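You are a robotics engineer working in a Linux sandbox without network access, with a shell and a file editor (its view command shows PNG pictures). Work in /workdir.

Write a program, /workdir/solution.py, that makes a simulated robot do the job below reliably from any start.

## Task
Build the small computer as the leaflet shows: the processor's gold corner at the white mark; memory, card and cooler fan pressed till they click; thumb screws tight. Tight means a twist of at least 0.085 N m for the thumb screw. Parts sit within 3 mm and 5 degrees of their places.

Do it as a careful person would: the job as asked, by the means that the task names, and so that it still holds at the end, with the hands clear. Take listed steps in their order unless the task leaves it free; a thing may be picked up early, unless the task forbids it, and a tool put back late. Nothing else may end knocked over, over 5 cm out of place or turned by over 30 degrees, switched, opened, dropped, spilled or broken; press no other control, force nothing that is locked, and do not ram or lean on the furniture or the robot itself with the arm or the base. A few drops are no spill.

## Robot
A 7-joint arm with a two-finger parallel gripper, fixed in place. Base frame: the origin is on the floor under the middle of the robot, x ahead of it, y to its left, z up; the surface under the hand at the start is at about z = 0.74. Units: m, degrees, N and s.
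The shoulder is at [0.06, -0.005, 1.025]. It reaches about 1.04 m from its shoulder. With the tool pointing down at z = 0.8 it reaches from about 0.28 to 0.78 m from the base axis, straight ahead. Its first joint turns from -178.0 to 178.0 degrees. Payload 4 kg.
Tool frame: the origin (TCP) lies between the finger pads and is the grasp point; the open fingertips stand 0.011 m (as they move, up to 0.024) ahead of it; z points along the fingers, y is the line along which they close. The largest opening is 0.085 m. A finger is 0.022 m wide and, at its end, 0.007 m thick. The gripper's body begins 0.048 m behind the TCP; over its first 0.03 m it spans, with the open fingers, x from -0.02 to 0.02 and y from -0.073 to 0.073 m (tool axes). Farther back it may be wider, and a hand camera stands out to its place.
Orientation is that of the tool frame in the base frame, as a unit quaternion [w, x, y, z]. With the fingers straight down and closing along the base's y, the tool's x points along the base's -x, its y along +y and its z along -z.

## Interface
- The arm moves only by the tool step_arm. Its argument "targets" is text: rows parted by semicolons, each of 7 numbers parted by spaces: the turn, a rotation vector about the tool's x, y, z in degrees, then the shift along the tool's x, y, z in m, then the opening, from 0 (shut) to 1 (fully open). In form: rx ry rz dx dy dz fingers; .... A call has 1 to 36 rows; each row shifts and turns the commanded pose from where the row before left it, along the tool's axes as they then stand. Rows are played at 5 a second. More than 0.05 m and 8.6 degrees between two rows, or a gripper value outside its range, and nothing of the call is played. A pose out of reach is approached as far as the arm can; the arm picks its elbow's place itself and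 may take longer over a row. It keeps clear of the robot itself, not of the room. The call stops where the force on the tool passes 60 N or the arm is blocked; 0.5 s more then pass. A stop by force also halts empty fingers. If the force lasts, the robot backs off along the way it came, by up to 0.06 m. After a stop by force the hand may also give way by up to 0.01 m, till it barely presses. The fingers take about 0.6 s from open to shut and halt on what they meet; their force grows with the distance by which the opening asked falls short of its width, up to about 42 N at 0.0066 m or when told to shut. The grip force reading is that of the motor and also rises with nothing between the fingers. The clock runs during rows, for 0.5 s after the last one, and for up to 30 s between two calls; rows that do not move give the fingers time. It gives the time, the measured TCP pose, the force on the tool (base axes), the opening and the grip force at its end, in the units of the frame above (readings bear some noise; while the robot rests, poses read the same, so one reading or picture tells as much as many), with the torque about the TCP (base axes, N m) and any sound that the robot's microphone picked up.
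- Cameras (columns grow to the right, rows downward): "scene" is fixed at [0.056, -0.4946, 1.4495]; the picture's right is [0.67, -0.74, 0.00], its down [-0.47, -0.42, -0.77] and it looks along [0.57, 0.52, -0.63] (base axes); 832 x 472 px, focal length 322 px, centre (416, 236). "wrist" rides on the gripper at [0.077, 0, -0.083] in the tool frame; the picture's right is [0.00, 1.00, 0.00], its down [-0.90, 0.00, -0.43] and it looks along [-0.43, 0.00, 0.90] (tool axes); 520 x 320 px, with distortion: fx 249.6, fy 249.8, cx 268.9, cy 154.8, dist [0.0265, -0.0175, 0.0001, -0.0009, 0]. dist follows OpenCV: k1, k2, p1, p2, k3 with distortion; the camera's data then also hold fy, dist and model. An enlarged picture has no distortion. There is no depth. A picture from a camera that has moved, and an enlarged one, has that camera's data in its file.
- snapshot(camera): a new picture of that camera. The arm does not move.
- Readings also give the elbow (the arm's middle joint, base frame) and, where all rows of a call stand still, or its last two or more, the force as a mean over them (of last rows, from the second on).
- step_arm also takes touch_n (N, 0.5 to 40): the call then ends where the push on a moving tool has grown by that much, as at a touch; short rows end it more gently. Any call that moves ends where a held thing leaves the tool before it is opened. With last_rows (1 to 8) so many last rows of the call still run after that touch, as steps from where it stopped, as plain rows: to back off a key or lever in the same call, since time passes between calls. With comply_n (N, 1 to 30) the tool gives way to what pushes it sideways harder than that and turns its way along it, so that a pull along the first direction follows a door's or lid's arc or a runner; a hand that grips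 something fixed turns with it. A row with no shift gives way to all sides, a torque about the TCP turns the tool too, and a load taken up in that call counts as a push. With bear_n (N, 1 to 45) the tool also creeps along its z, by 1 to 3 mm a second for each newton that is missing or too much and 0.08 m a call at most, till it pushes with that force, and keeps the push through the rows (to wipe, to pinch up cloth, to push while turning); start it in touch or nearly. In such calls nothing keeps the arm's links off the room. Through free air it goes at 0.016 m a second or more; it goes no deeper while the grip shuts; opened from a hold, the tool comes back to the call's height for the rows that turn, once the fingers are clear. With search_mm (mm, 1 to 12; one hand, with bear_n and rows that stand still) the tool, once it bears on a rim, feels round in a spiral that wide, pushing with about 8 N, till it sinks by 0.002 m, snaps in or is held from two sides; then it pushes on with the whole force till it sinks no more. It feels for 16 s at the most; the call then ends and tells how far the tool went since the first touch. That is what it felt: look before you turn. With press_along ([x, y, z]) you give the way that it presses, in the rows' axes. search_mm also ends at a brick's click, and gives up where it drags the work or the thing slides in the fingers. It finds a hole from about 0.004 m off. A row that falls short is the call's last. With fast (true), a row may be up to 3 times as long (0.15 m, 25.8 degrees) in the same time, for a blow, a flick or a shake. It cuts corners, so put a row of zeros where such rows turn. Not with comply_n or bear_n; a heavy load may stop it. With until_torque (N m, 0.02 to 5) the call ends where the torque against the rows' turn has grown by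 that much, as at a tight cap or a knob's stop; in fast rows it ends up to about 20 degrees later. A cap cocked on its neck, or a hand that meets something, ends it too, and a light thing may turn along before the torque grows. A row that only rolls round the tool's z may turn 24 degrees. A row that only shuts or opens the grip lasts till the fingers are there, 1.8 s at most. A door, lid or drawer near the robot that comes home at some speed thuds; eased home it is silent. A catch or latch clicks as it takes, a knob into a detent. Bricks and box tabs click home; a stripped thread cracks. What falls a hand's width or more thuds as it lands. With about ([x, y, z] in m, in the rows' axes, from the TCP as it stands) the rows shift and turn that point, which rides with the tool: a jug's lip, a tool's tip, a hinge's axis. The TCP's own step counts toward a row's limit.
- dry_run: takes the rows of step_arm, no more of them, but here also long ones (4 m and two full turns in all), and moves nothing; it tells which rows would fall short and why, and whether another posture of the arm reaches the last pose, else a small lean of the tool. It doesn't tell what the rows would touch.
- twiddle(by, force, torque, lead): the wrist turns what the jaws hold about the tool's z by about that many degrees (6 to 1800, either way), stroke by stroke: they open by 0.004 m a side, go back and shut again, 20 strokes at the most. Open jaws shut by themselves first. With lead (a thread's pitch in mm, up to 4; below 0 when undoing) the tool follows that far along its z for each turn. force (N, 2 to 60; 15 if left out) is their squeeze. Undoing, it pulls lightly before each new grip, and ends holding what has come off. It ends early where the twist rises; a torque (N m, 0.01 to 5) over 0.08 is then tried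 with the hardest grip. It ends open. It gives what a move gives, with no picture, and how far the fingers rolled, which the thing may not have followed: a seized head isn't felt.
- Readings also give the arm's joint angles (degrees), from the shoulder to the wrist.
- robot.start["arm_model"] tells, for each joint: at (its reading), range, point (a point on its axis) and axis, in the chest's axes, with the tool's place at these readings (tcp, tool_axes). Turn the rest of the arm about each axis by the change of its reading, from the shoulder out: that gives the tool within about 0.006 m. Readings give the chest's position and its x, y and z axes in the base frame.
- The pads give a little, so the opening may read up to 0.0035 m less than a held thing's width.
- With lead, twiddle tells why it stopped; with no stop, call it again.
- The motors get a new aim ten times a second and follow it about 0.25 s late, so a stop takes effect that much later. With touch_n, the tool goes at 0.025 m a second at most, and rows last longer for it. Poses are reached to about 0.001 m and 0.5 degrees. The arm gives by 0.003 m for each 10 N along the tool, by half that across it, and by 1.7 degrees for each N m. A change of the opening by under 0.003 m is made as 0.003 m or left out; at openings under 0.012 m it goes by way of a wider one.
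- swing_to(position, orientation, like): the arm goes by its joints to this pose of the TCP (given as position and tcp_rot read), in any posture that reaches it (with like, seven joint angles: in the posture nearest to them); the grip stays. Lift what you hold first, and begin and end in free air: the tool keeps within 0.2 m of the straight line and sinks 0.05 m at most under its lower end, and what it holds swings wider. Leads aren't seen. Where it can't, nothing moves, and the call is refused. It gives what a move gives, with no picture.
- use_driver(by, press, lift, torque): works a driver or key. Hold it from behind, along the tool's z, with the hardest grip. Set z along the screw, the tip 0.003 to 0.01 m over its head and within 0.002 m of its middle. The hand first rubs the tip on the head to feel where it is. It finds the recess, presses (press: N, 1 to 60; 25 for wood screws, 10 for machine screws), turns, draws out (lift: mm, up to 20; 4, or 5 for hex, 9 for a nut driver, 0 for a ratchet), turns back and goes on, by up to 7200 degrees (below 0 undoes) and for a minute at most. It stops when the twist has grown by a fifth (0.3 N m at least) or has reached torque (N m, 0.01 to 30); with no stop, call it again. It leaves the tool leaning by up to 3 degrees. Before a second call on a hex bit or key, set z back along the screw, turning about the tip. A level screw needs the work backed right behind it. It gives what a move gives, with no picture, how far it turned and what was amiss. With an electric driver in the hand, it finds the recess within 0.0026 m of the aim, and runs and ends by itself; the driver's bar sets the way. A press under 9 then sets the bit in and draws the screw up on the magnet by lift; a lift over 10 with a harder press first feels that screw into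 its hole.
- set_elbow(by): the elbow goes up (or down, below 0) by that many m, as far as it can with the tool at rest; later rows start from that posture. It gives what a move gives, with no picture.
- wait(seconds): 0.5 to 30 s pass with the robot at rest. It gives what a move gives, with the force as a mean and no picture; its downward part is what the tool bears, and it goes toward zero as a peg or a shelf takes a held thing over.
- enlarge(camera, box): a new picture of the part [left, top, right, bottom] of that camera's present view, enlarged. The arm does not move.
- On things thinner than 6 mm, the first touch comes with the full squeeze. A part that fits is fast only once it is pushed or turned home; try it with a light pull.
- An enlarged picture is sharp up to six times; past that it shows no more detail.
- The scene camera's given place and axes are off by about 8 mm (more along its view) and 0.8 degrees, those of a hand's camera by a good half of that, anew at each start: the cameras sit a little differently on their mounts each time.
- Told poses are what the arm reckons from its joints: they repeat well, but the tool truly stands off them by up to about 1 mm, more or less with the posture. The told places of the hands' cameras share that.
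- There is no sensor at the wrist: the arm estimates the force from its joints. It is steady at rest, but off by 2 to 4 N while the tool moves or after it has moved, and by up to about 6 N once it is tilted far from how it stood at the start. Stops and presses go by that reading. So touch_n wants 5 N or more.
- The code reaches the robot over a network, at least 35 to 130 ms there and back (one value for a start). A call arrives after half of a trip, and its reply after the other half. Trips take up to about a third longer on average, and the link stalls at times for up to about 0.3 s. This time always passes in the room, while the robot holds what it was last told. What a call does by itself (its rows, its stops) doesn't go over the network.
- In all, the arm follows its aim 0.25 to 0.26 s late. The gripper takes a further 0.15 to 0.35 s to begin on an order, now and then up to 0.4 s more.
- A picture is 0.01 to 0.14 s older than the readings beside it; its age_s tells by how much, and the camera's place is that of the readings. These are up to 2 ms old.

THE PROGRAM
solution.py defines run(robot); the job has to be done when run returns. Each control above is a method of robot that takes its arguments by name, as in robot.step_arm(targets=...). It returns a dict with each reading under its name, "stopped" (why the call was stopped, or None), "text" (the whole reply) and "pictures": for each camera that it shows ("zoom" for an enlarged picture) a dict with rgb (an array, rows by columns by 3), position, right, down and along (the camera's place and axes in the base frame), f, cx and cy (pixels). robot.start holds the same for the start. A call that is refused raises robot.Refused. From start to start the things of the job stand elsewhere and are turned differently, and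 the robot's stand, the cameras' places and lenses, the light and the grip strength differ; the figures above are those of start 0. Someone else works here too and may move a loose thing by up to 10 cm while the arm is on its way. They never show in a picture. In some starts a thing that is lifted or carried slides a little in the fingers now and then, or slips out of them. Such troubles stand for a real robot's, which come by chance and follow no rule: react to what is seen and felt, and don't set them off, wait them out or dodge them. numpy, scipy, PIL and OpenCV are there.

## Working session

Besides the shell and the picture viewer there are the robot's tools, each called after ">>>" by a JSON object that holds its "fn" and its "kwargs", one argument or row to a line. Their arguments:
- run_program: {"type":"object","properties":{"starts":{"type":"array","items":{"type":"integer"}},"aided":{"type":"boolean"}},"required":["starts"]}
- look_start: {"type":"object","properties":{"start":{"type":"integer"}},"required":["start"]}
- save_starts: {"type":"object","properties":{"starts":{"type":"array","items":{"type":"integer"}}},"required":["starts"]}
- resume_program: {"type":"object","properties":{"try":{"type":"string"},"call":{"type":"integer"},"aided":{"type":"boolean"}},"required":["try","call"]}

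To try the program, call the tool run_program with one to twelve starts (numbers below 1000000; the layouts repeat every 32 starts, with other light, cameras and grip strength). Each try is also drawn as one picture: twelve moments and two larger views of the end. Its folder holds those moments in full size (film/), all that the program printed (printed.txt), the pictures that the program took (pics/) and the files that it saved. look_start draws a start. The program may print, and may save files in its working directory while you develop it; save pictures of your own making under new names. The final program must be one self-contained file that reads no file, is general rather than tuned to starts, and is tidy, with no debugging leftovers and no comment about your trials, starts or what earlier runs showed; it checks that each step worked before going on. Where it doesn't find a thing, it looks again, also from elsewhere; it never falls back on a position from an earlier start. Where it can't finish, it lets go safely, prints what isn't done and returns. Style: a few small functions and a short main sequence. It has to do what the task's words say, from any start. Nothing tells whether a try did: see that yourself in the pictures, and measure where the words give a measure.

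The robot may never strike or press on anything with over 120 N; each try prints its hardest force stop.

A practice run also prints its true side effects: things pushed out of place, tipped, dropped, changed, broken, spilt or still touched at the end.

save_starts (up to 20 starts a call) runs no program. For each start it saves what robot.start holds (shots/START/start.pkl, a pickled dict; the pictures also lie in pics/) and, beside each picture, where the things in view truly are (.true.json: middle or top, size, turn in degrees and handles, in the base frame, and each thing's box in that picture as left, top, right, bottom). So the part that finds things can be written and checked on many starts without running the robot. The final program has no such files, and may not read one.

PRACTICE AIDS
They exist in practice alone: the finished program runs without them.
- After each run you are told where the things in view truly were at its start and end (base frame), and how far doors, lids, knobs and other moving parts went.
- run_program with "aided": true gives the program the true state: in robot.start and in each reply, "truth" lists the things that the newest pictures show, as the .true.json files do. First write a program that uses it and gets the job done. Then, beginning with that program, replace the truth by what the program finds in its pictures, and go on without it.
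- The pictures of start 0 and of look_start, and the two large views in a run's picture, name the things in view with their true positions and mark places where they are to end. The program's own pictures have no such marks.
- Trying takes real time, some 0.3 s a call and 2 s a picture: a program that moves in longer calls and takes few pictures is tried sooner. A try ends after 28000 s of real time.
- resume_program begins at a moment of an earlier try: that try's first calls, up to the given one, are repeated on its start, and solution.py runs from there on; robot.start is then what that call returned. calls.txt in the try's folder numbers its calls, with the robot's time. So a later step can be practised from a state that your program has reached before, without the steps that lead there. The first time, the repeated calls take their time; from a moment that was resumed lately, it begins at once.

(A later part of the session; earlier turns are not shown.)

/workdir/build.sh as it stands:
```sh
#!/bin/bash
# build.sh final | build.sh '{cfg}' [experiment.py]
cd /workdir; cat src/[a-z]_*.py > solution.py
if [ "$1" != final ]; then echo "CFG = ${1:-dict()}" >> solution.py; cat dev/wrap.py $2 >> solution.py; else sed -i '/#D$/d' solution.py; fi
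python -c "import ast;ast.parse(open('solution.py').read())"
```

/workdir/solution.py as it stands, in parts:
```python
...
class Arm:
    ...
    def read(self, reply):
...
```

```bash
cd /workdir; cat src/a_base* src/f_bench* | cut -c1-200
```

```text
"""Builds the small computer in the order of its leaflet.

Every part is described by a few coloured prisms. Parts are found, and measured
on the table, in the hand and in their places, by fitting those prisms to
pictures of the hand camera. Lengths are in mm, angles in degrees, and a pose
is a 4 x 4 matrix.
"""
from collections import namedtuple
from contextlib import suppress
from functools import lru_cache
from itertools import product

import cv2
import numpy as np
from scipy.optimize import least_squares
from scipy.spatial.distance import cdist
from scipy.spatial.transform import Rotation

TABLE_Z, FLOOR_Z = 740.0, 748.0
SHOULDER = np.array([60.0, 0.0, 1025.0])


# ---------------------------------------------------------------- geometry

def frame(x=0.0, y=0.0, z=0.0, rx=0.0, ry=0.0, rz=0.0):
    """The pose with this shift and this rotation vector."""
    pose = np.eye(4)
    pose[:3, :3] = Rotation.from_rotvec([rx, ry, rz], degrees=True).as_matrix()
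    pose[:3, 3] = x, y, z
    return pose


def offsets(pose):
    """The six numbers from which frame() makes this pose."""
    return np.r_[pose[:3, 3], Rotation.from_matrix(pose[:3, :3]).as_rotvec(degrees=True)]


inv = np.linalg.inv
norm = np.linalg.norm


def moved(pose, points):
    return np.asarray(points) @ pose[:3, :3].T + pose[:3, 3]


def wrapped(angle):
    return (angle + 180.0) % 360.0 - 180.0


def yaw_of(pose):
    return np.degrees(np.arctan2(pose[1, 0], pose[0, 0]))


def bearing(point):
    return np.degrees(np.arctan2(point[..., 1] - SHOULDER[1], point[..., 0] - SHOULDER[0]))


def raised(pose, height):
    return frame(z=height) @ pose


Solid = namedtuple("Solid", "normals limits starts ends colour")


def prism(corners, z0, z1, colour):
    """An upright solid on a convex, counter-clockwise outline."""
    corners = np.array(corners, float)
    sides = np.roll(corners, -1, 0) - corners
    out = np.c_[sides[:, 1], -sides[:, 0]] / norm(sides, axis=1)[:, None]
    low, high = (np.c_[corners, np.full(len(corners), z)] for z in (z0, z1))
    return Solid(normals=np.r_[np.c_[out, np.zeros(len(out))], [[0, 0, 1], [0, 0, -1]]],
                 limits=np.r_[(out * corners).sum(1), z1, -z0],
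                 starts=np.r_[high, low, low],
                 ends=np.r_[np.roll(high, -1, 0), np.roll(low, -1, 0), high],
                 colour=np.array(colour, float))


def box(x0, x1, y0, y1, z0, z1, colour):
    (x0, x1), (y0, y1) = sorted((x0, x1)), sorted((y0, y1))
    return prism([(x0, y0), (x1, y0), (x1, y1), (x0, y1)], z0, z1, colour)


def disc(x, y, radius, z0, z1, colour, sides=20):
    turn = np.arange(sides) * 2 * np.pi / sides
    return prism(np.c_[x + radius * np.cos(turn), y + radius * np.sin(turn)], z0, z1, colour)


def placed(solids, pose):
    """The solids, carried to the pose."""
    return [Solid(normals, solid.limits + normals @ pose[:3, 3], moved(pose, solid.starts), moved(pose, solid.ends),
                  solid.colour) for solid in solids for normals in [solid.normals @ pose[:3, :3].T]]


def corners(solids, pose=np.eye(4)):
    return moved(pose, np.concatenate([solid.starts for solid in solids]))


def extent(solids, pose=np.eye(4)):
    """The low and the high corner of the box round the solids."""
    points = corners(solids, pose)
    return np.array([points.min(0), points.max(0)])


def middle_of(solids):
    return extent(solids).mean(0)


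def footprint(solids, pose):
    return cv2.convexHull(corners(solids, pose)[:, :2].astype(np.float32))


def edge_points(solids, spacing=4.0):
    starts, ends = corners(solids), np.concatenate([solid.ends for solid in solids])
    return np.concatenate([np.linspace(a, b, 2 + int(min(norm(b - a) / spacing, 100))) for a, b in zip(starts, ends)])


def distance(points, solids):
    """Roughly how far the nearest of a set of points lies outside the solids; for several sets, for each."""
    columns = np.ascontiguousarray(np.swapaxes(points, -1, -2))
    return np.min([(solid.normals @ columns - solid.limits[:, None]).max(-2).min(-1) for solid in solids], 0, initial=np.inf)


# ---------------------------------------------------------------- the bench

LOOK_Z, KIT_Z, LANE_Y = 1045.0, 815.0, 20.0
SURVEY_SPOTS = ((-360, -70), (-140, -130), (100, -130), (340, -130), (470, 0), (300, 100), (-60, 60))


def view_pose(spot, target=None):
    """The tool high over the bench, its camera near the spot and looking straight down or towards the target."""
    heading = bearing(spot)
    outward = frame(rz=heading)[:3, 0]
    for radius in np.arange(np.clip((spot - SHOULDER) @ outward, 350, 750), 340, -10):
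        tilt = 0 if target is None else np.degrees(np.arctan2((target - SHOULDER) @ outward - radius, 400)) - 5
        tool = hand_pose([*(SHOULDER + (radius - 34) * outward)[:2], LOOK_Z], heading, CAMERA_TILT + np.clip(tilt, -14, 15))
        if reachable(tool):
            break
    return tool


class Lot:
    """Parts of one kind that wait together: of the kit, on their stand if they have one, or loose ones."""

    def __init__(self, name, pose=None, seats=None):
        self.name, self.kind, self.pose, self.loose = name, KINDS[name], pose, seats is not None
        self.stand, self.seats = ([], seats) if self.loose else (self.kind.stand, list(self.kind.seats))
        self.missed, self.origin = False, None

    def give_up(self, seat):
        """Strikes out the part in this seat, and gives its pose."""
        self.seats = [other for other in self.seats if other is not seat]
        return self.pose @ seat

    def solids(self, but=None):
        return self.stand + [solid for seat in self.seats if seat is not but for solid in placed(self.kind.solids, seat)]


class Bench:
    """What is known of the case, the parts built into it, the kit round it and the part in the hand."""

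    def __init__(self, arm, case):
        self.arm, self.case, self.leaflet = arm, case, None
        self.built, self.lots = [("case", CASE, frame())], [Lot(name) for name in KINDS]
        self.load, self.gripped, self.held, self.doubtful = [], None, None, False
        self.lost, self.failed_holds = None, []

    def assembly(self):
        return [solid for _, solids, pose in self.built for solid in placed(solids, pose)]

    def things(self, but=None):
        """All that stands on the table, as (solids, pose) pairs."""
        lots = [(lot.solids(), lot.pose) for lot in self.lots if lot is not but and lot.pose is not None and lot.solids()]
        return [(self.assembly(), self.case), *lots, (LEAFLET_SPACE, self.leaflet)]

    def poses_of(self, name):
        """Where the parts of a kind are known to be."""
        waiting = [lot.pose @ seat for lot in self.lots if lot.name == name and lot.pose is not None for seat in lot.seats]
        return waiting + [self.case @ pose for other, _, pose in self.built if other == name]

    def goal(self, step):
        if isinstance(step.host, Lot):
            return step.host.pose @ step.place
        return self.case @ next(pose for name, _, pose in self.built if name == step.host) @ step.place

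    def unwind(self):
        """Rises high and takes the arm's plain posture again, if the arm finds a way there."""
        spot = SHOULDER + moved(frame(rz=bearing(moved(self.case, [0, -100, 0]))), [400, 0, 75])
        self.arm.go(raised(self.arm.tool, max(LOOK_Z - self.arm.tool[2, 3], 0)))
        with suppress(Refusal):
            self.arm.swing(hand_pose(spot, bearing(spot)))

    def route(self, goal):
        """A way that takes the hand and its load over the kit and past the front of the leaflet."""
        start = self.arm.tool
        moving = hand(self.arm.width) + CAMERAS + (placed(self.load, self.held) if self.load else [])
        top = max(KIT_Z, *(extent(*thing)[1, 2] for thing in self.things()[:-1]))
        below = max(tool[2, 3] - extent(moving, tool)[0, 2] for tool in self.arm.path([goal]))
        height = max(top + 25 + below, min(start[2, 3], goal[2, 3]))
        ends = [raised(tool, max(height - tool[2, 3], 0)) for tool in (start, goal)]
        lane = [frame(*self.case[:3, 1] * min(LANE_Y - moved(inv(self.case), tool[:3, 3])[1], 0)) @ tool for tool in ends]
        return ends[0], *(lane if height < LOOK_Z - 10 else []), ends[1], goal

    def travel(self, goal, rest=2):
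        """Goes to the goal, and once more by way of the plain posture if the arm falls short or winds itself up."""
        arm = self.arm
        arm.go(*self.route(goal), rest=rest)
        if not arm.is_at(goal) or abs(arm.joints[2]) > 75 and not self.load:
            note("UNWIND", arm.joints)  #D
            self.unwind()
            arm.move(*self.route(goal), rest=rest)


def sight_pads(arm):
    """The open pads as the camera shows them."""
    solids, picture = pads(arm.width), arm.look()
    picture.blockers = []
    pose, _ = fit([picture], solids, arm.tool, [12, 12, 14, 0, 0, 0])
    picture = arm.look(corners(solids, pose), 20)
    picture.blockers = []
    pose, match = fit([picture], solids, pose, [3, 3, 3, 0.6, 0.6, 0.6])
    return (picture, solids, pose, arm.tool), match


def find_case(arm):
    """Looks round from near the robot till the case is in view."""
    first = bearing(arm.tool[:3, 3])
    arm.move(raised(arm.tool, 1100 - arm.tool[2, 3]))
    for turn in (0, 35, -35, 70, -70, 15, -15):
        heading = np.clip(first, 20, 55) + turn
        spot = SHOULDER + moved(frame(rz=heading), [380, 0, 70])
        (arm.move if turn else arm.swing)(hand_pose(spot, heading, CAMERA_TILT + 10))
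        arm.grip(FULL_OPENING)
        (picture, _, seen, tool), match = sight_pads(arm)
        if match > 0.55:
            arm.mount = arm.mount @ inv(picture.pose) @ frame(*(tool - seen)[:3, 3]) @ picture.pose
        picture = arm.look()
        chart = Chart([picture], frame(*SHOULDER[:2], TABLE_Z, rz=heading - 90) @ frame(-450, 250), (900, 500))
        for pose in chart.candidates(placed(CASE, frame(z=8)), [], 2):
            pose, match = fit([picture], CASE, pose @ frame(z=8), [5, 5, 5, 0.5, 0.5, 2])
            if match > 0.45:
                return pose
    raise Trouble("the case was not found")


def calibrate_camera(arm, case):
    """Finds the camera's true place on the hand by looking at the pads, and at the case from several sides."""
    sightings, pad_sightings = [], []
    for x, y, turn, pitch in ((0, -60, 0, 25), (90, -20, -70, 10), (0, 10, 0, 0), (-90, -20, 70, 10), (0, -60, 0, 25)):
        arm.move(hand_pose(moved(case, [x, y, 190]), yaw_of(case) + 90 + turn, pitch), rest=4)
        picture = arm.look(corners(CASE, case))
        pose, match = fit([picture], CASE, case, [5, 5, 5, 0.7, 0.7, 1])
        if match > 0.45:
            sightings.append((picture, CASE, pose, None))
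        sighting, match = sight_pads(arm)
        if match > 0.6:
            pad_sightings.append(sighting)
    if len(sightings) < 3 or not pad_sightings:
        raise Trouble("the hand camera could not be calibrated")
    arm.mount = calibrate(sightings + pad_sightings, arm.mount)
    pose, _ = fit([arm.look(corners(CASE, case))], CASE, case, [5, 5, 5, 0.7, 0.7, 1])
    return frame(*pose[:2, 3], FLOOR_Z, rz=yaw_of(pose))


def find_case_again(bench):
    """Looks where the case stands now, as it may have been pushed."""
    arm = bench.arm
    arm.opening = FULL_OPENING
    bench.travel(view_pose(moved(bench.case, [0, -60, 0]), bench.case[:3, 3]), rest=4)
    pose, match = refit([arm.look(corners(CASE, bench.case), 30)], bench.assembly(), bench.case)
    if match > 0.35:
        bench.case = raised(pose, FLOOR_Z - pose[2, 3])


def survey(bench, shift=(0, 0)):
    """Looks over the whole bench and notes where the leaflet and the kit stand."""
    arm, pictures = bench.arm, []
    arm.opening = FULL_OPENING
    arm.move(raised(arm.tool, LOOK_Z - arm.tool[2, 3]))
    for spot in SURVEY_SPOTS:
        arm.move(view_pose(moved(bench.case, [*np.add(spot, shift), 0])))
        pictures.append(arm.look())
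    if bench.leaflet is None:
        behind = [bench.case @ frame(x, y, -8) for x in (-70, 0, 50) for y in (240, 310)]
        bench.leaflet, _ = max((fit(pictures, LEAFLET, pose, [60, 50, 0, 0, 0, 16]) for pose in behind), key=lambda f: f[1])

    def confirm(lot, poses, enough):
        best = enough
        for pose in poses:
            nearest = sorted(pictures, key=lambda picture: norm((picture.pose - pose)[:2, 3]))[:3]
            pose, match = fit(nearest, lot.solids(), frame(*pose[:2, 3], TABLE_Z, rz=yaw_of(pose)), [3, 3, 0, 0, 0, 3])
            if match > best:
                lot.pose, best = pose, match
            if match > 0.62:
                return

    waiting = [lot for lot in bench.lots if lot.seats and not lot.loose]
    for lot in waiting:
        known, lot.pose = lot.pose, None
        confirm(lot, [] if known is None else [known], 0.5)
    chart = Chart(pictures, bench.case @ frame(-640, -300, -8), (1380, 720))
    for count, enough in ((2, 0.55), (8, 0.42)):
        for lot in waiting:
            if lot.pose is None:
                confirm(lot, chart.candidates(lot.solids(), bench.things(), count), enough)


def inspect(bench, lot):
    """Looks at a lot from the side that tells which way round it is; tells whether it is there."""
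    arm, kind, solids, pose = bench.arm, lot.kind, lot.solids(), lot.pose
    if kind.front is None:
        view = view_pose(moved(bench.case, [-60, -60, 0]) * 0.2 + pose[:3, 3] * 0.8, pose[:3, 3])
    else:
        face = pose @ frame(rz=kind.front)
        view = min((view_pose(moved(face, [side * 180, 0, 0]), pose[:3, 3]) for side in BOTH), key=lambda tool: (
            abs((inv(face) @ tool @ arm.camera)[0, 3]) < 110, norm(tool[:3, 3] - moved(bench.case, [100, -100, 0]))))
    arm.opening = FULL_OPENING
    bench.travel(view)
    arm.raise_elbow()
    picture = arm.look(corners(solids, pose), 15)
    picture.blockers += bench.things(but=lot)
    poses, matches = zip(*(fit([picture], solids, pose @ frame(rz=turn), [5, 5, 0, 0, 0, 4])
                           for turn in range(0, 360 // kind.symmetry, 90 if lot.name == "processor" else 180)))
    best = np.argmax(25 * np.array(matches) - np.log(colour_errors(picture, solids, poses)))
    lot.pose = poses[best] if matches[best] > 0.4 else None
    return lot.pose is not None
```

```bash
cd /workdir; cat src/h_plan* | cut -c1-200
```

```text
# ---------------------------------------------------------------- planning a move

Holds = namedtuple("Holds", "tools points widths depths slacks costs")
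Plan = namedtuple("Plan", "cost step hold width depth slack opening")
REGRASP_COST, RUN_IN, EASY_REACH = 12.0, 25.0, 650.0


def face_holds(handle, face, half):
    """The holds from over one face of a handle, as (tool, point held, width, depth, area of the pad that bears)."""
    pad = np.array([(x, 0, -z) for x in np.arange(-10.5, 11) for z in np.arange(0.25, 37, 0.5) if abs(x) - z < 8.6])
    reach = 10 * int(max(half[0] - 8, 0) / 10)
    for depth, pitch in product([depth for depth in handle.depths if depth <= max(2 * half[2], 6)], np.arange(-60, 61, 7.5)):
        tip = hand_pose([0, 0, 0], 0, pitch)
        tip = raised(tip, -depth - moved(tip, [(x, 0, z) for x, z in PAD])[:, 2].min())
        x, _, z = moved(tip, pad).T
        x, tool = x[(z < 0) & (z > -2 * half[2])], face @ tip @ frame(z=-fingertip(2 * half[1]))
        for slide in range(-reach, reach + 1, 10):
            slid = tool.copy()
            slid[:3, 3] += (slide - x.mean()) * face[:3, 0]
            yield slid, moved(face, [slide, 0, -depth / 2]), 2 * half[1], depth, (abs(x - x.mean() + slide) < half[0]).sum() / 2


@lru_cache(None)
def holds_of(name):
    """All ways to hold a part that keep the fingers off the rest of it, in the part's frame."""
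    kind, found = KINDS[name], []
    for handle, axes in product(kind.handles, Rotation.create_group("O").as_matrix()):
        across, bounds = "xyz"[np.abs(axes[:, 1]).argmax()], np.reshape(handle.bounds, (3, 2))
        if across not in handle.across:
            continue
        half = np.abs(axes.T @ np.ptp(bounds, axis=1)) / 2
        face = frame(*bounds.mean(1) + half[2] * axes[:, 2])
        face[:3, :3] = axes
        fingers = np.r_[edge_points(pads(2 * half[1] + 1), 1.0), edge_points(gripper(2 * half[1] + 1)[:-1], 4.0)]
        proud = [solid for solid in kind.solids if np.abs(corners([solid], inv(face))[:, 1]).max() > half[1] + 0.5]
        for tool, point, width, depth, area in face_holds(handle, face, half):
            if not proud or distance(moved(tool, fingers), proud) > 0.05:
                cost = 80 / np.sqrt(area) + 2 * handle.across.index(across)
                found += [(turn @ tool, moved(turn, point), width, depth, 0, cost) for turn in turns_of(name)]
    return Holds(*map(np.array, zip(*found)))


def rough_holds(name, pose, count):
    """Holds on any two opposite spots of a part in this pose. By their slack it turns as the fingers close."""
    solids, aspects, random, found = KINDS[name].solids, aspects_of(name), np.random.default_rng(), []
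    spots, normals = (np.swapaxes(field[:, :, :12], 1, 2).reshape(-1, 3) for field in (aspects.spots, aspects.normals))
    behind = (spots * normals).sum(1)[:, None] - normals @ spots.T
    opposite = (normals @ normals.T < -0.95) & (behind > 0) & (cdist(spots, spots) ** 2 - behind ** 2 < 6)
    spots, normals = moved(pose, spots + middle_of(solids)), normals @ pose[:3, :3].T
    skin = np.r_[spots, moved(pose, edge_points(solids, 2.0))]
    picks = random.choice(np.argwhere(opposite & (abs(normals[:, 2]) < 0.9)), count)
    for pair, normal in zip(spots[picks], normals[picks[:, 0]]):
        x, y, z = pair[0] - pair[1]
        heading, roll = np.degrees([np.arctan2(-x, y), np.arctan2(z, np.hypot(x, y)) * min(random.uniform(0, 1.5), 1)])
        tip = (hand_pose(pair.mean(0), heading + random.laplace(0, 5)) @ frame(rx=roll + random.laplace(0, 3))
               @ frame(ry=random.normal(0, 30)) @ frame(random.uniform(-9, 9), 0, 1 + random.exponential(5)))
        ends, points = moved(inv(tip), pair), moved(inv(tip), skin)
        margin, between = min(11 - abs(ends[:, 0]).max(), -ends[:, 2].max()), points[(abs(points[:, 0]) < 12) & (points[:, 2] < 1)]
        if margin > 1 and between[:, 2].min() > -37 and np.ptp(between[:, 1]) < min(np.ptp(ends[:, 1]) + 9, FULL_OPENING - 6):
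            width, slack = np.ptp(between[:, 1]), np.ptp(between[:, 1]) - np.ptp(ends[:, 1])
            tool = inv(pose) @ tip @ frame(0, between[:, 1].min() + width / 2, -fingertip(width))
            cost = 8 + slack + 16 / margin + 100 * (1 - (normal @ tip[:3, 1]) ** 2)
            depth = pair[:, 2].max() - moved(tip, [(x, 0, z) for x, z in PAD])[:, 2].min()
            found.append((tool, moved(inv(pose), pair.mean(0)), width, depth, slack + 0.1, cost))
    return Holds(*map(np.array, zip(*found))) if found else holds_of(name)


def strain(name, holds, pose, steepest=62):
    """What each hold costs with the part in this pose; endless where the arm or the table rule it out."""
    costs = np.full(len(holds.costs), np.inf)
    some = np.flatnonzero(holds.tools[:, :3, 2] @ pose[2, :3] < -np.cos(np.radians(steepest)))
    tools = pose @ holds.tools[some]
    lean, roll = lean_of(tools), wrist_roll(tools)
    lowest = np.c_[pad_points(tools, holds.widths[some])[..., 2], tools[:, 2, :3] @ corners(CAMERAS).T + tools[:, 2, 3:]].min(1)
    possible = (abs(roll) < 165 - 0.8 * lean) & (lowest > TABLE_Z + 0.1)
    possible &= reachable(tools) & reachable(raised(tools @ frame(z=-RUN_IN), 90))
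    lever = norm((holds.points[some] - middle_of(KINDS[name].solids)) @ pose[:2, :3].T, axis=1)
    costs[some[possible]] = (lean / 16 + 1.5 * (lean / 45) ** 4 + (lever / 21) ** 2 + (roll / 130) ** 4)[possible]
    return costs


@lru_cache(None)
def hand_shape(width):
    return CAMERAS + hand(width), edge_points(CAMERAS + hand(width)), corners(CAMERAS + gripper(width))


def clearance(width, tool, solids):
    """The gap between the hand, at this opening, and the solids. Only the pads may come near the table."""
    own, edges, body = hand_shape(round(2 * width) / 2)
    spine = moved(tool, [[0, 0, z] for z in (0, -80, -160, -280)])
    near = [solid for solid in solids if (spine @ solid.normals.T - solid.limits).max(1).min() < 120] or solids
    return min(distance(moved(tool, edges), near), distance(corners(near, inv(tool)), own), moved(tool, body)[:, 2].min() - TABLE_Z)


def obstacles(bench, lot, seat):
    """All solids that the hand must keep off while it moves the part in this seat."""
    things = [*bench.things(but=lot), (lot.solids(but=seat), lot.pose), (SURROUNDINGS, bench.case)]
    return [solid for thing in things for solid in placed(*thing)]


def slot_of(bench, name, pose):
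    """For a part that sticks in a slot of its stand: that stand's lot, and the turn that sets the part upright there."""
    solids = KINDS[name].solids
    points, thin = moved(pose, edge_points(solids)), pose[:3, np.ptp(extent(solids), axis=0).argmin()]
    for lot in bench.lots:
        if lot.name == name and lot.stand and lot.pose is not None and abs(thin[2]) < 0.3:
            sunk = points[distance(points[:, None], placed(lot.stand, lot.pose)) < -2]
            if len(sunk):
                return lot, frame(*sunk.mean(0), *np.degrees(np.cross(thin, thin * [1, 1, 0]))) @ frame(*-sunk.mean(0))
    return None, None


def rest_step(lot, seat):
    """The step that puts a part down in this seat."""
    sunk = max(extent(lot.stand)[1, 2] - extent(lot.kind.solids, seat)[0, 2], 0) if lot.stand else 0
    return Step(lot.name, lot, seat, sunk + 1, 0.6 * sunk if sunk > 2 else 10)


def on_table(step):
    return isinstance(step.host, Lot) and not step.host.stand


def free_spots(bench, radius, near, count=2):
    """Places on the table, well within reach, where a part has room all round."""
    spots = moved(bench.case, [(x, y, TABLE_Z - FLOOR_Z) for x in range(-440, 481, 20) for y in range(-180, 181, 20)])
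    outlines = [footprint(*thing) for thing in bench.things()]
    room = np.array([min(-cv2.pointPolygonTest(line, spot[:2].tolist(), True) for line in outlines) for spot in spots]) - radius
    inside = moved(inv(bench.case), spots)[:, 1] - extent(TABLE_TOP)[0, 1] - radius
    merit = np.minimum(room, 70) + np.minimum(inside, 80) / 2
    merit -= abs(norm((spots - SHOULDER)[:, :2], axis=1) - 480) / 3 + norm(spots - near, axis=1) / 15
    merit[(room < 10) | (inside < 25)] = -np.inf
    for _ in range(count):
        if merit.max() > -np.inf:
            best = spots[merit.argmax()]
            merit[norm(spots - best, axis=1) < 150] = -np.inf
            yield best


def rests(bench, name, origin, leaving):
    """The steps that would put a part down for another hold: in the vacant slots of its stand, or on the table."""
    kind, steps = KINDS[name], []
    for lot in bench.lots:
        if lot.name == name and lot.stand and lot.pose is not None:
            taken = [extent(kind.solids, seat).mean(0) for seat in lot.seats if seat is not leaving]
            for seat, slot in product(kind.seats, kind.slots):
                if all(norm((middle - seat[:3, 3])[:2]) > 15 for middle in taken):
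                    steps += [rest_step(lot, frame(*seat[:3, 3]) @ frame(rz=turn) @ frame(*-seat[:3, 3]) @ seat @ slot)
                              for turn in (0, 180)]
    for spot in free_spots(bench, norm(np.ptp(extent(kind.solids), axis=0)) / 2, origin.pose[:3, 3]):
        for side, yaw in product(kind.sides, range(0, 360, 45)):
            steps.append(rest_step(Lot(name, frame(*spot, rz=bearing(spot) + yaw), []), lying(name, side)))
    return steps


def onward_costs(bench, step, lot, seat, moves):
    """The steps that could take a part on, each with the cost of the way from there to its goal."""
    goals = [step._replace(place=step.place @ turn) for turn in turns_of(step.name)]
    targets, holds = goals + rests(bench, step.name, lot, seat), holds_of(step.name)
    strains = np.array([strain(step.name, holds, bench.goal(target), 1 if target.fastening == "screw" else 62) for target in targets])
    onward = np.r_[np.zeros(len(goals)), np.full(len(targets) - len(goals), np.inf)]
    for _ in range(4):
        by_hold = (strains + onward[:, None]).min(0) + holds.costs
        onward[len(goals):] = REGRASP_COST * (1 + moves) + (strains[len(goals):] + by_hold).min(1)
    return targets, onward, strains


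def repeat_costs(bench, tools):
    """What keeps the hand from taking hold again in a pose that has failed more than once."""
    failures = sum((norm((tools - failed)[:, :3, 3], axis=1) < 20) & (norm((tools - failed)[:, :3, :3], axis=(1, 2)) < 0.6)
                   for failed in bench.failed_holds)
    return 8 * np.maximum(failures - 1, 0)


def best_plan(bench, pose, solids, holds, targets, costs):
    """The plainest of the holds and targets, with the costs given for each pair, that leaves the hand room at both ends."""
    name, best = targets[0].name, Plan(np.inf, *[None] * 6)
    costs = costs + holds.costs + strain(name, holds, pose) + repeat_costs(bench, pose @ holds.tools)
    order = np.argsort(costs.min(0))[:np.isfinite(costs).any(0).sum()]
    near = [solid for solid in solids if distance(moved(pose, edge_points(KINDS[name].solids)), [solid]) < 20]
    tips = pad_points(pose @ holds.tools[order], holds.widths[order] + 3)
    order = order[np.broadcast_to(distance(tips, near), order.shape) > 0.3]
    for k in order[np.unique(np.geomspace(1, len(order) + 1, 1500).astype(int))[:-1] - 1]:
        width = holds.widths[k]
        if costs[:, k].min() >= best.cost:
            break
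        room = clearance(width, pose @ holds.tools[k], solids)
        for spare, enough in ((12, 2), (5, 1), (3, 0.3)) * int(room > 0.3):
            opening = np.clip(width + spare, 13, FULL_OPENING)
            gap = min(room, clearance(opening, pose @ holds.tools[k], solids))
            if gap > enough:
                break
        else:
            continue
        for t in np.argsort(costs[:, k])[:20]:
            cost = costs[t, k] + 30 / spare ** 2 + 2 * max(3 - gap, 0)
            if cost >= best.cost:
                break
            there = clearance(max(width + 4, 13), bench.goal(targets[t]) @ holds.tools[k], solids)
            cost += 2 * max(1.5 - there, 0)
            if there > -1.2 and cost < best.cost:
                best = Plan(cost, targets[t], holds.tools[k], width, holds.depths[k], holds.slacks[k], opening)
    return best


def plan_move(bench, step, lot, seat, moves):
    """How to hold a part and where to take it. One that lies awkwardly is taken anyhow and laid on the table."""
    name, pose, solids = step.name, lot.pose @ seat, obstacles(bench, lot, seat)
    targets, onward, strains = onward_costs(bench, step, lot, seat, moves)
    plans = [best_plan(bench, pose, solids, holds_of(name), targets, strains + onward[:, None])]
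    spots = [(target._replace(place=raised(target.place, 10)), cost) for target, cost in zip(targets, onward) if on_table(target)]
    spots += [(target._replace(place=raised(lying(name, frame(*-pose[:3, 3]) @ pose), 10)), 200) for target, _ in spots[::5]]
    for count in (8000, 60000) if lot.loose and spots and not slot_of(bench, name, pose)[0] else ():
        holds = rough_holds(name, pose, count)
        costs = np.array([strain(name, holds, bench.goal(target)) + cost for target, cost in spots])
        plans.append(best_plan(bench, pose, solids, holds, [target for target, _ in spots], costs))
        if any(plan.step for plan in plans):
            break
    return min(plans, key=lambda plan: plan.cost)


def best_shift(bench, solids, pose, tool, width, around):
    """The shift along the table that gives a thing, with the tool on it, most room within easy reach."""
    low, high = extent(solids, pose)
    walls = [solid for solid in around if extent([solid])[1, 2] > low[2] + 2]
    points, merits = moved(pose, edge_points(solids, 8.0))[:, None], {}
    for way in range(0, 360, 10):
        for shift in np.outer(range(10, 201, 10), frame(rz=way)[:3, 0]):
            gaps, end, spot = distance(points + shift, walls), frame(*shift) @ tool, (low + high) / 2 + shift
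            near_edge = moved(inv(bench.case), spot)[1] < extent(TABLE_TOP)[0, 1] + 70
            if gaps.min() < -1 or near_edge or not reachable(end) or clearance(width, end, around) < 1:
                break
            beyond = max(norm((spot - SHOULDER)[:2]) - EASY_REACH, 0)
            merits[tuple(shift)] = np.sqrt(np.clip(gaps, 0, 30)).mean() - beyond / 80 - norm(shift) / 1000
    if not merits:
        raise Trouble("there is no way to take hold of it")
    return np.array(max(merits, key=merits.get))


def plan_drag(bench, lot, seat):
    """For a part that the fingers cannot get round: the shut tool on its top, and the shift to a better spot."""
    solids, pose, around = lot.kind.solids, lot.pose @ seat, obstacles(bench, lot, seat)
    low, high = extent(solids, pose)
    spot = np.r_[(low + high)[:2] / 2, high[2]]
    tool = max((hand_pose(spot, bearing(spot) + turn, pitch) @ frame(z=-fingertip(0))
                for turn in range(-90, 91, 15) for pitch in (0, 15, 30, 45)),
               key=lambda tool: (reachable(raised(tool, 90)), min(clearance(0, tool, around), 10) - lean_of(tool) / 5))
    return tool, best_shift(bench, solids, pose, tool, 0, around)


def pinch_of(lot):
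    """The tool, leaning towards the robot, that takes the near side of a stand between its ends."""
    depth, length, _ = np.ptp(extent(lot.stand), axis=0)
    away = lot.pose @ frame(*middle_of(lot.stand)[:2], rz=180 * (moved(inv(lot.pose), SHOULDER)[0] > 0))
    return away @ hand_pose([7 - depth / 2, 0, 16.5], 0, 35) @ frame(-11, 0, 2 - fingertip(length))


def plan_rest(bench, step, lot, seat, hold):
    """The step that puts down a part which was taken with this hold and does not go into its place."""
    targets, onward, strains = onward_costs(bench, step, lot, seat, 0)
    allowed = (holds_of(step.name).tools == hold).all((1, 2)) & (onward[:, None] > 0)
    plan = best_plan(bench, lot.pose @ seat, obstacles(bench, lot, seat), holds_of(step.name), targets,
                     np.where(allowed, strains + onward[:, None], np.inf))
    return plan.step or rest_step(lot, seat)
```

```bash
cd /workdir; ./build.sh final; grep -n "note(\|_L\[\|CFG\|#D\|open(" solution.py | head; wc solution.py; python3 -m pyflakes solution.py 2>&1 | head; grep -n "#" solution.py | cut -c1-140 | head -30; python3 - <<'E'
import ast,re
s=open('/workdir/solution.py').read(); t=ast.parse(s)
names=[n.name for n in ast.walk(t) if isinstance(n,(ast.FunctionDef,ast.ClassDef))]
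for n in t.body:
    if isinstance(n,ast.Assign):
        names+=[x.id for tg in n.targets for x in ast.walk(tg) if isinstance(x,ast.Name)]
print('unused',[n for n in names if len(re.findall(r'\b%s\b'%n,s))<2])
print('longest',sorted(((n.end_lineno-n.lineno+1,n.name) for n in ast.walk(t) if isinstance(n,ast.FunctionDef)),reverse=True)[:8], max(map(len,s.splitlines())))
E
```

```text
  2017  13548 105651 solution.py
python3.13: No module named pyflakes
23:# ---------------------------------------------------------------- geometry
123:# ---------------------------------------------------------------- the parts
211:# The fingers may close on a handle, a box, across the named axes, reaching down its sides by one of the depths.
213:# A part lies on the table turned by one of its sides. On its stand it waits in the seats, whose slots also take it
214:# in other poses. Which way round it is shows best from the heading called front.
246:# A part goes to its place on its host. It meets guides at the entry height above that place. Below the seated
247:# height it only waits for its fastening; for the snug length before that, it goes on only under a push.
278:# ---------------------------------------------------------------- the hand
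317:# ---------------------------------------------------------------- measuring in pictures
526:# ---------------------------------------------------------------- finding things on the table
621:# ---------------------------------------------------------------- the arm
818:# ---------------------------------------------------------------- the bench
1022:# ---------------------------------------------------------------- finding a part that fell
1315:# ---------------------------------------------------------------- planning a move
1580:# ---------------------------------------------------------------- picking and placing
unused ['run']
longest [(41, 'likely_poses'), (31, 'survey'), (30, 'move_part'), (29, 'best_plan'), (24, 'take'), (23, 'rough_holds'), (22, 'outline'), (21, 'measure_host')] 142
```

```bash
cd /workdir; sed -n '/def refit_lots/,$p' src/g_lost* | grep -v "#D$" | cut -c1-200
```

```text
def refit_lots(bench, pictures, spot):
    """Corrects the poses of the lots round a spot, which a falling part may have pushed."""
    for lot in bench.lots:
        if lot.pose is not None and lot.solids() and norm(lot.pose[:3, 3] - spot) < 160:
            pose, match = refit(pictures, lot.solids(), lot.pose, bench.things(but=lot)[:-1])
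            if match > 0.5:
                lot.pose = raised(pose, TABLE_Z - pose[2, 3])


def find_lost(bench, name):
    """Looks for a part that is loose, where it last was and then all over the bench, and notes it as a lot."""
    solids = KINDS[name].solids
    middle, radius = middle_of(solids), norm(np.ptp(extent(solids), axis=0)) / 2
    fellows, last = [moved(pose, middle) for pose in bench.poses_of(name)], moved(bench.lost, middle)
    elsewhere = sorted(moved(bench.case, [(*spot, 17) for spot in SURVEY_SPOTS]), key=lambda spot: norm(spot - last))
    for spot in [np.r_[last[:2], TABLE_Z + 25], *elsewhere]:
        wide = look_round(bench, spot, 140)
        refit_lots(bench, wide, spot)
        things = [*bench.things()[:-1], (TABLE_TOP, bench.case)]
        poses, score = likely_poses(name, wide, things, fellows, frame(*spot - last) @ bench.lost)
        if score > 0.25:
            close = look_round(bench, moved(poses[0], middle), radius + 15)
            poses += [bench.lost] * int(norm(moved(poses[0], middle) - last) < 20)
            pose, match, share = best_pose(name, close, things, poses, bench.lost)
            if match > 0.3 and match * share > 0.03:
                bench.lost, ground = None, frame(*pose[:2, 3], TABLE_Z)
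                bench.lots.insert(0, Lot(name, ground, [inv(ground) @ at_rest(name, pose)]))
                return
    raise Trouble("it was not found")


def locate(bench, name):
    """The lot that holds the next part of this kind. One that is missing from the kit is looked for as a loose one."""
    if bench.lost is not None:
        find_lost(bench, name)
    lot = next(lot for lot in bench.lots if lot.name == name and lot.seats)
    known = lot.pose
    for shift in ((0, 0), (60, -50), (-50, 50), (30, 80)):
        if lot.pose is None:
            survey(bench, shift)
        if lot.loose or lot.pose is not None and inspect(bench, lot):
            return lot
    lot.pose, bench.lost = known, (bench.case if known is None else known) @ lot.seats.pop()
    return locate(bench, name)
```

```bash
cd /workdir; cp solution.py tmp/final_055.py; rm -rf tmp/src_055; cp -r src tmp/src_055
```

```text
(no output)
```

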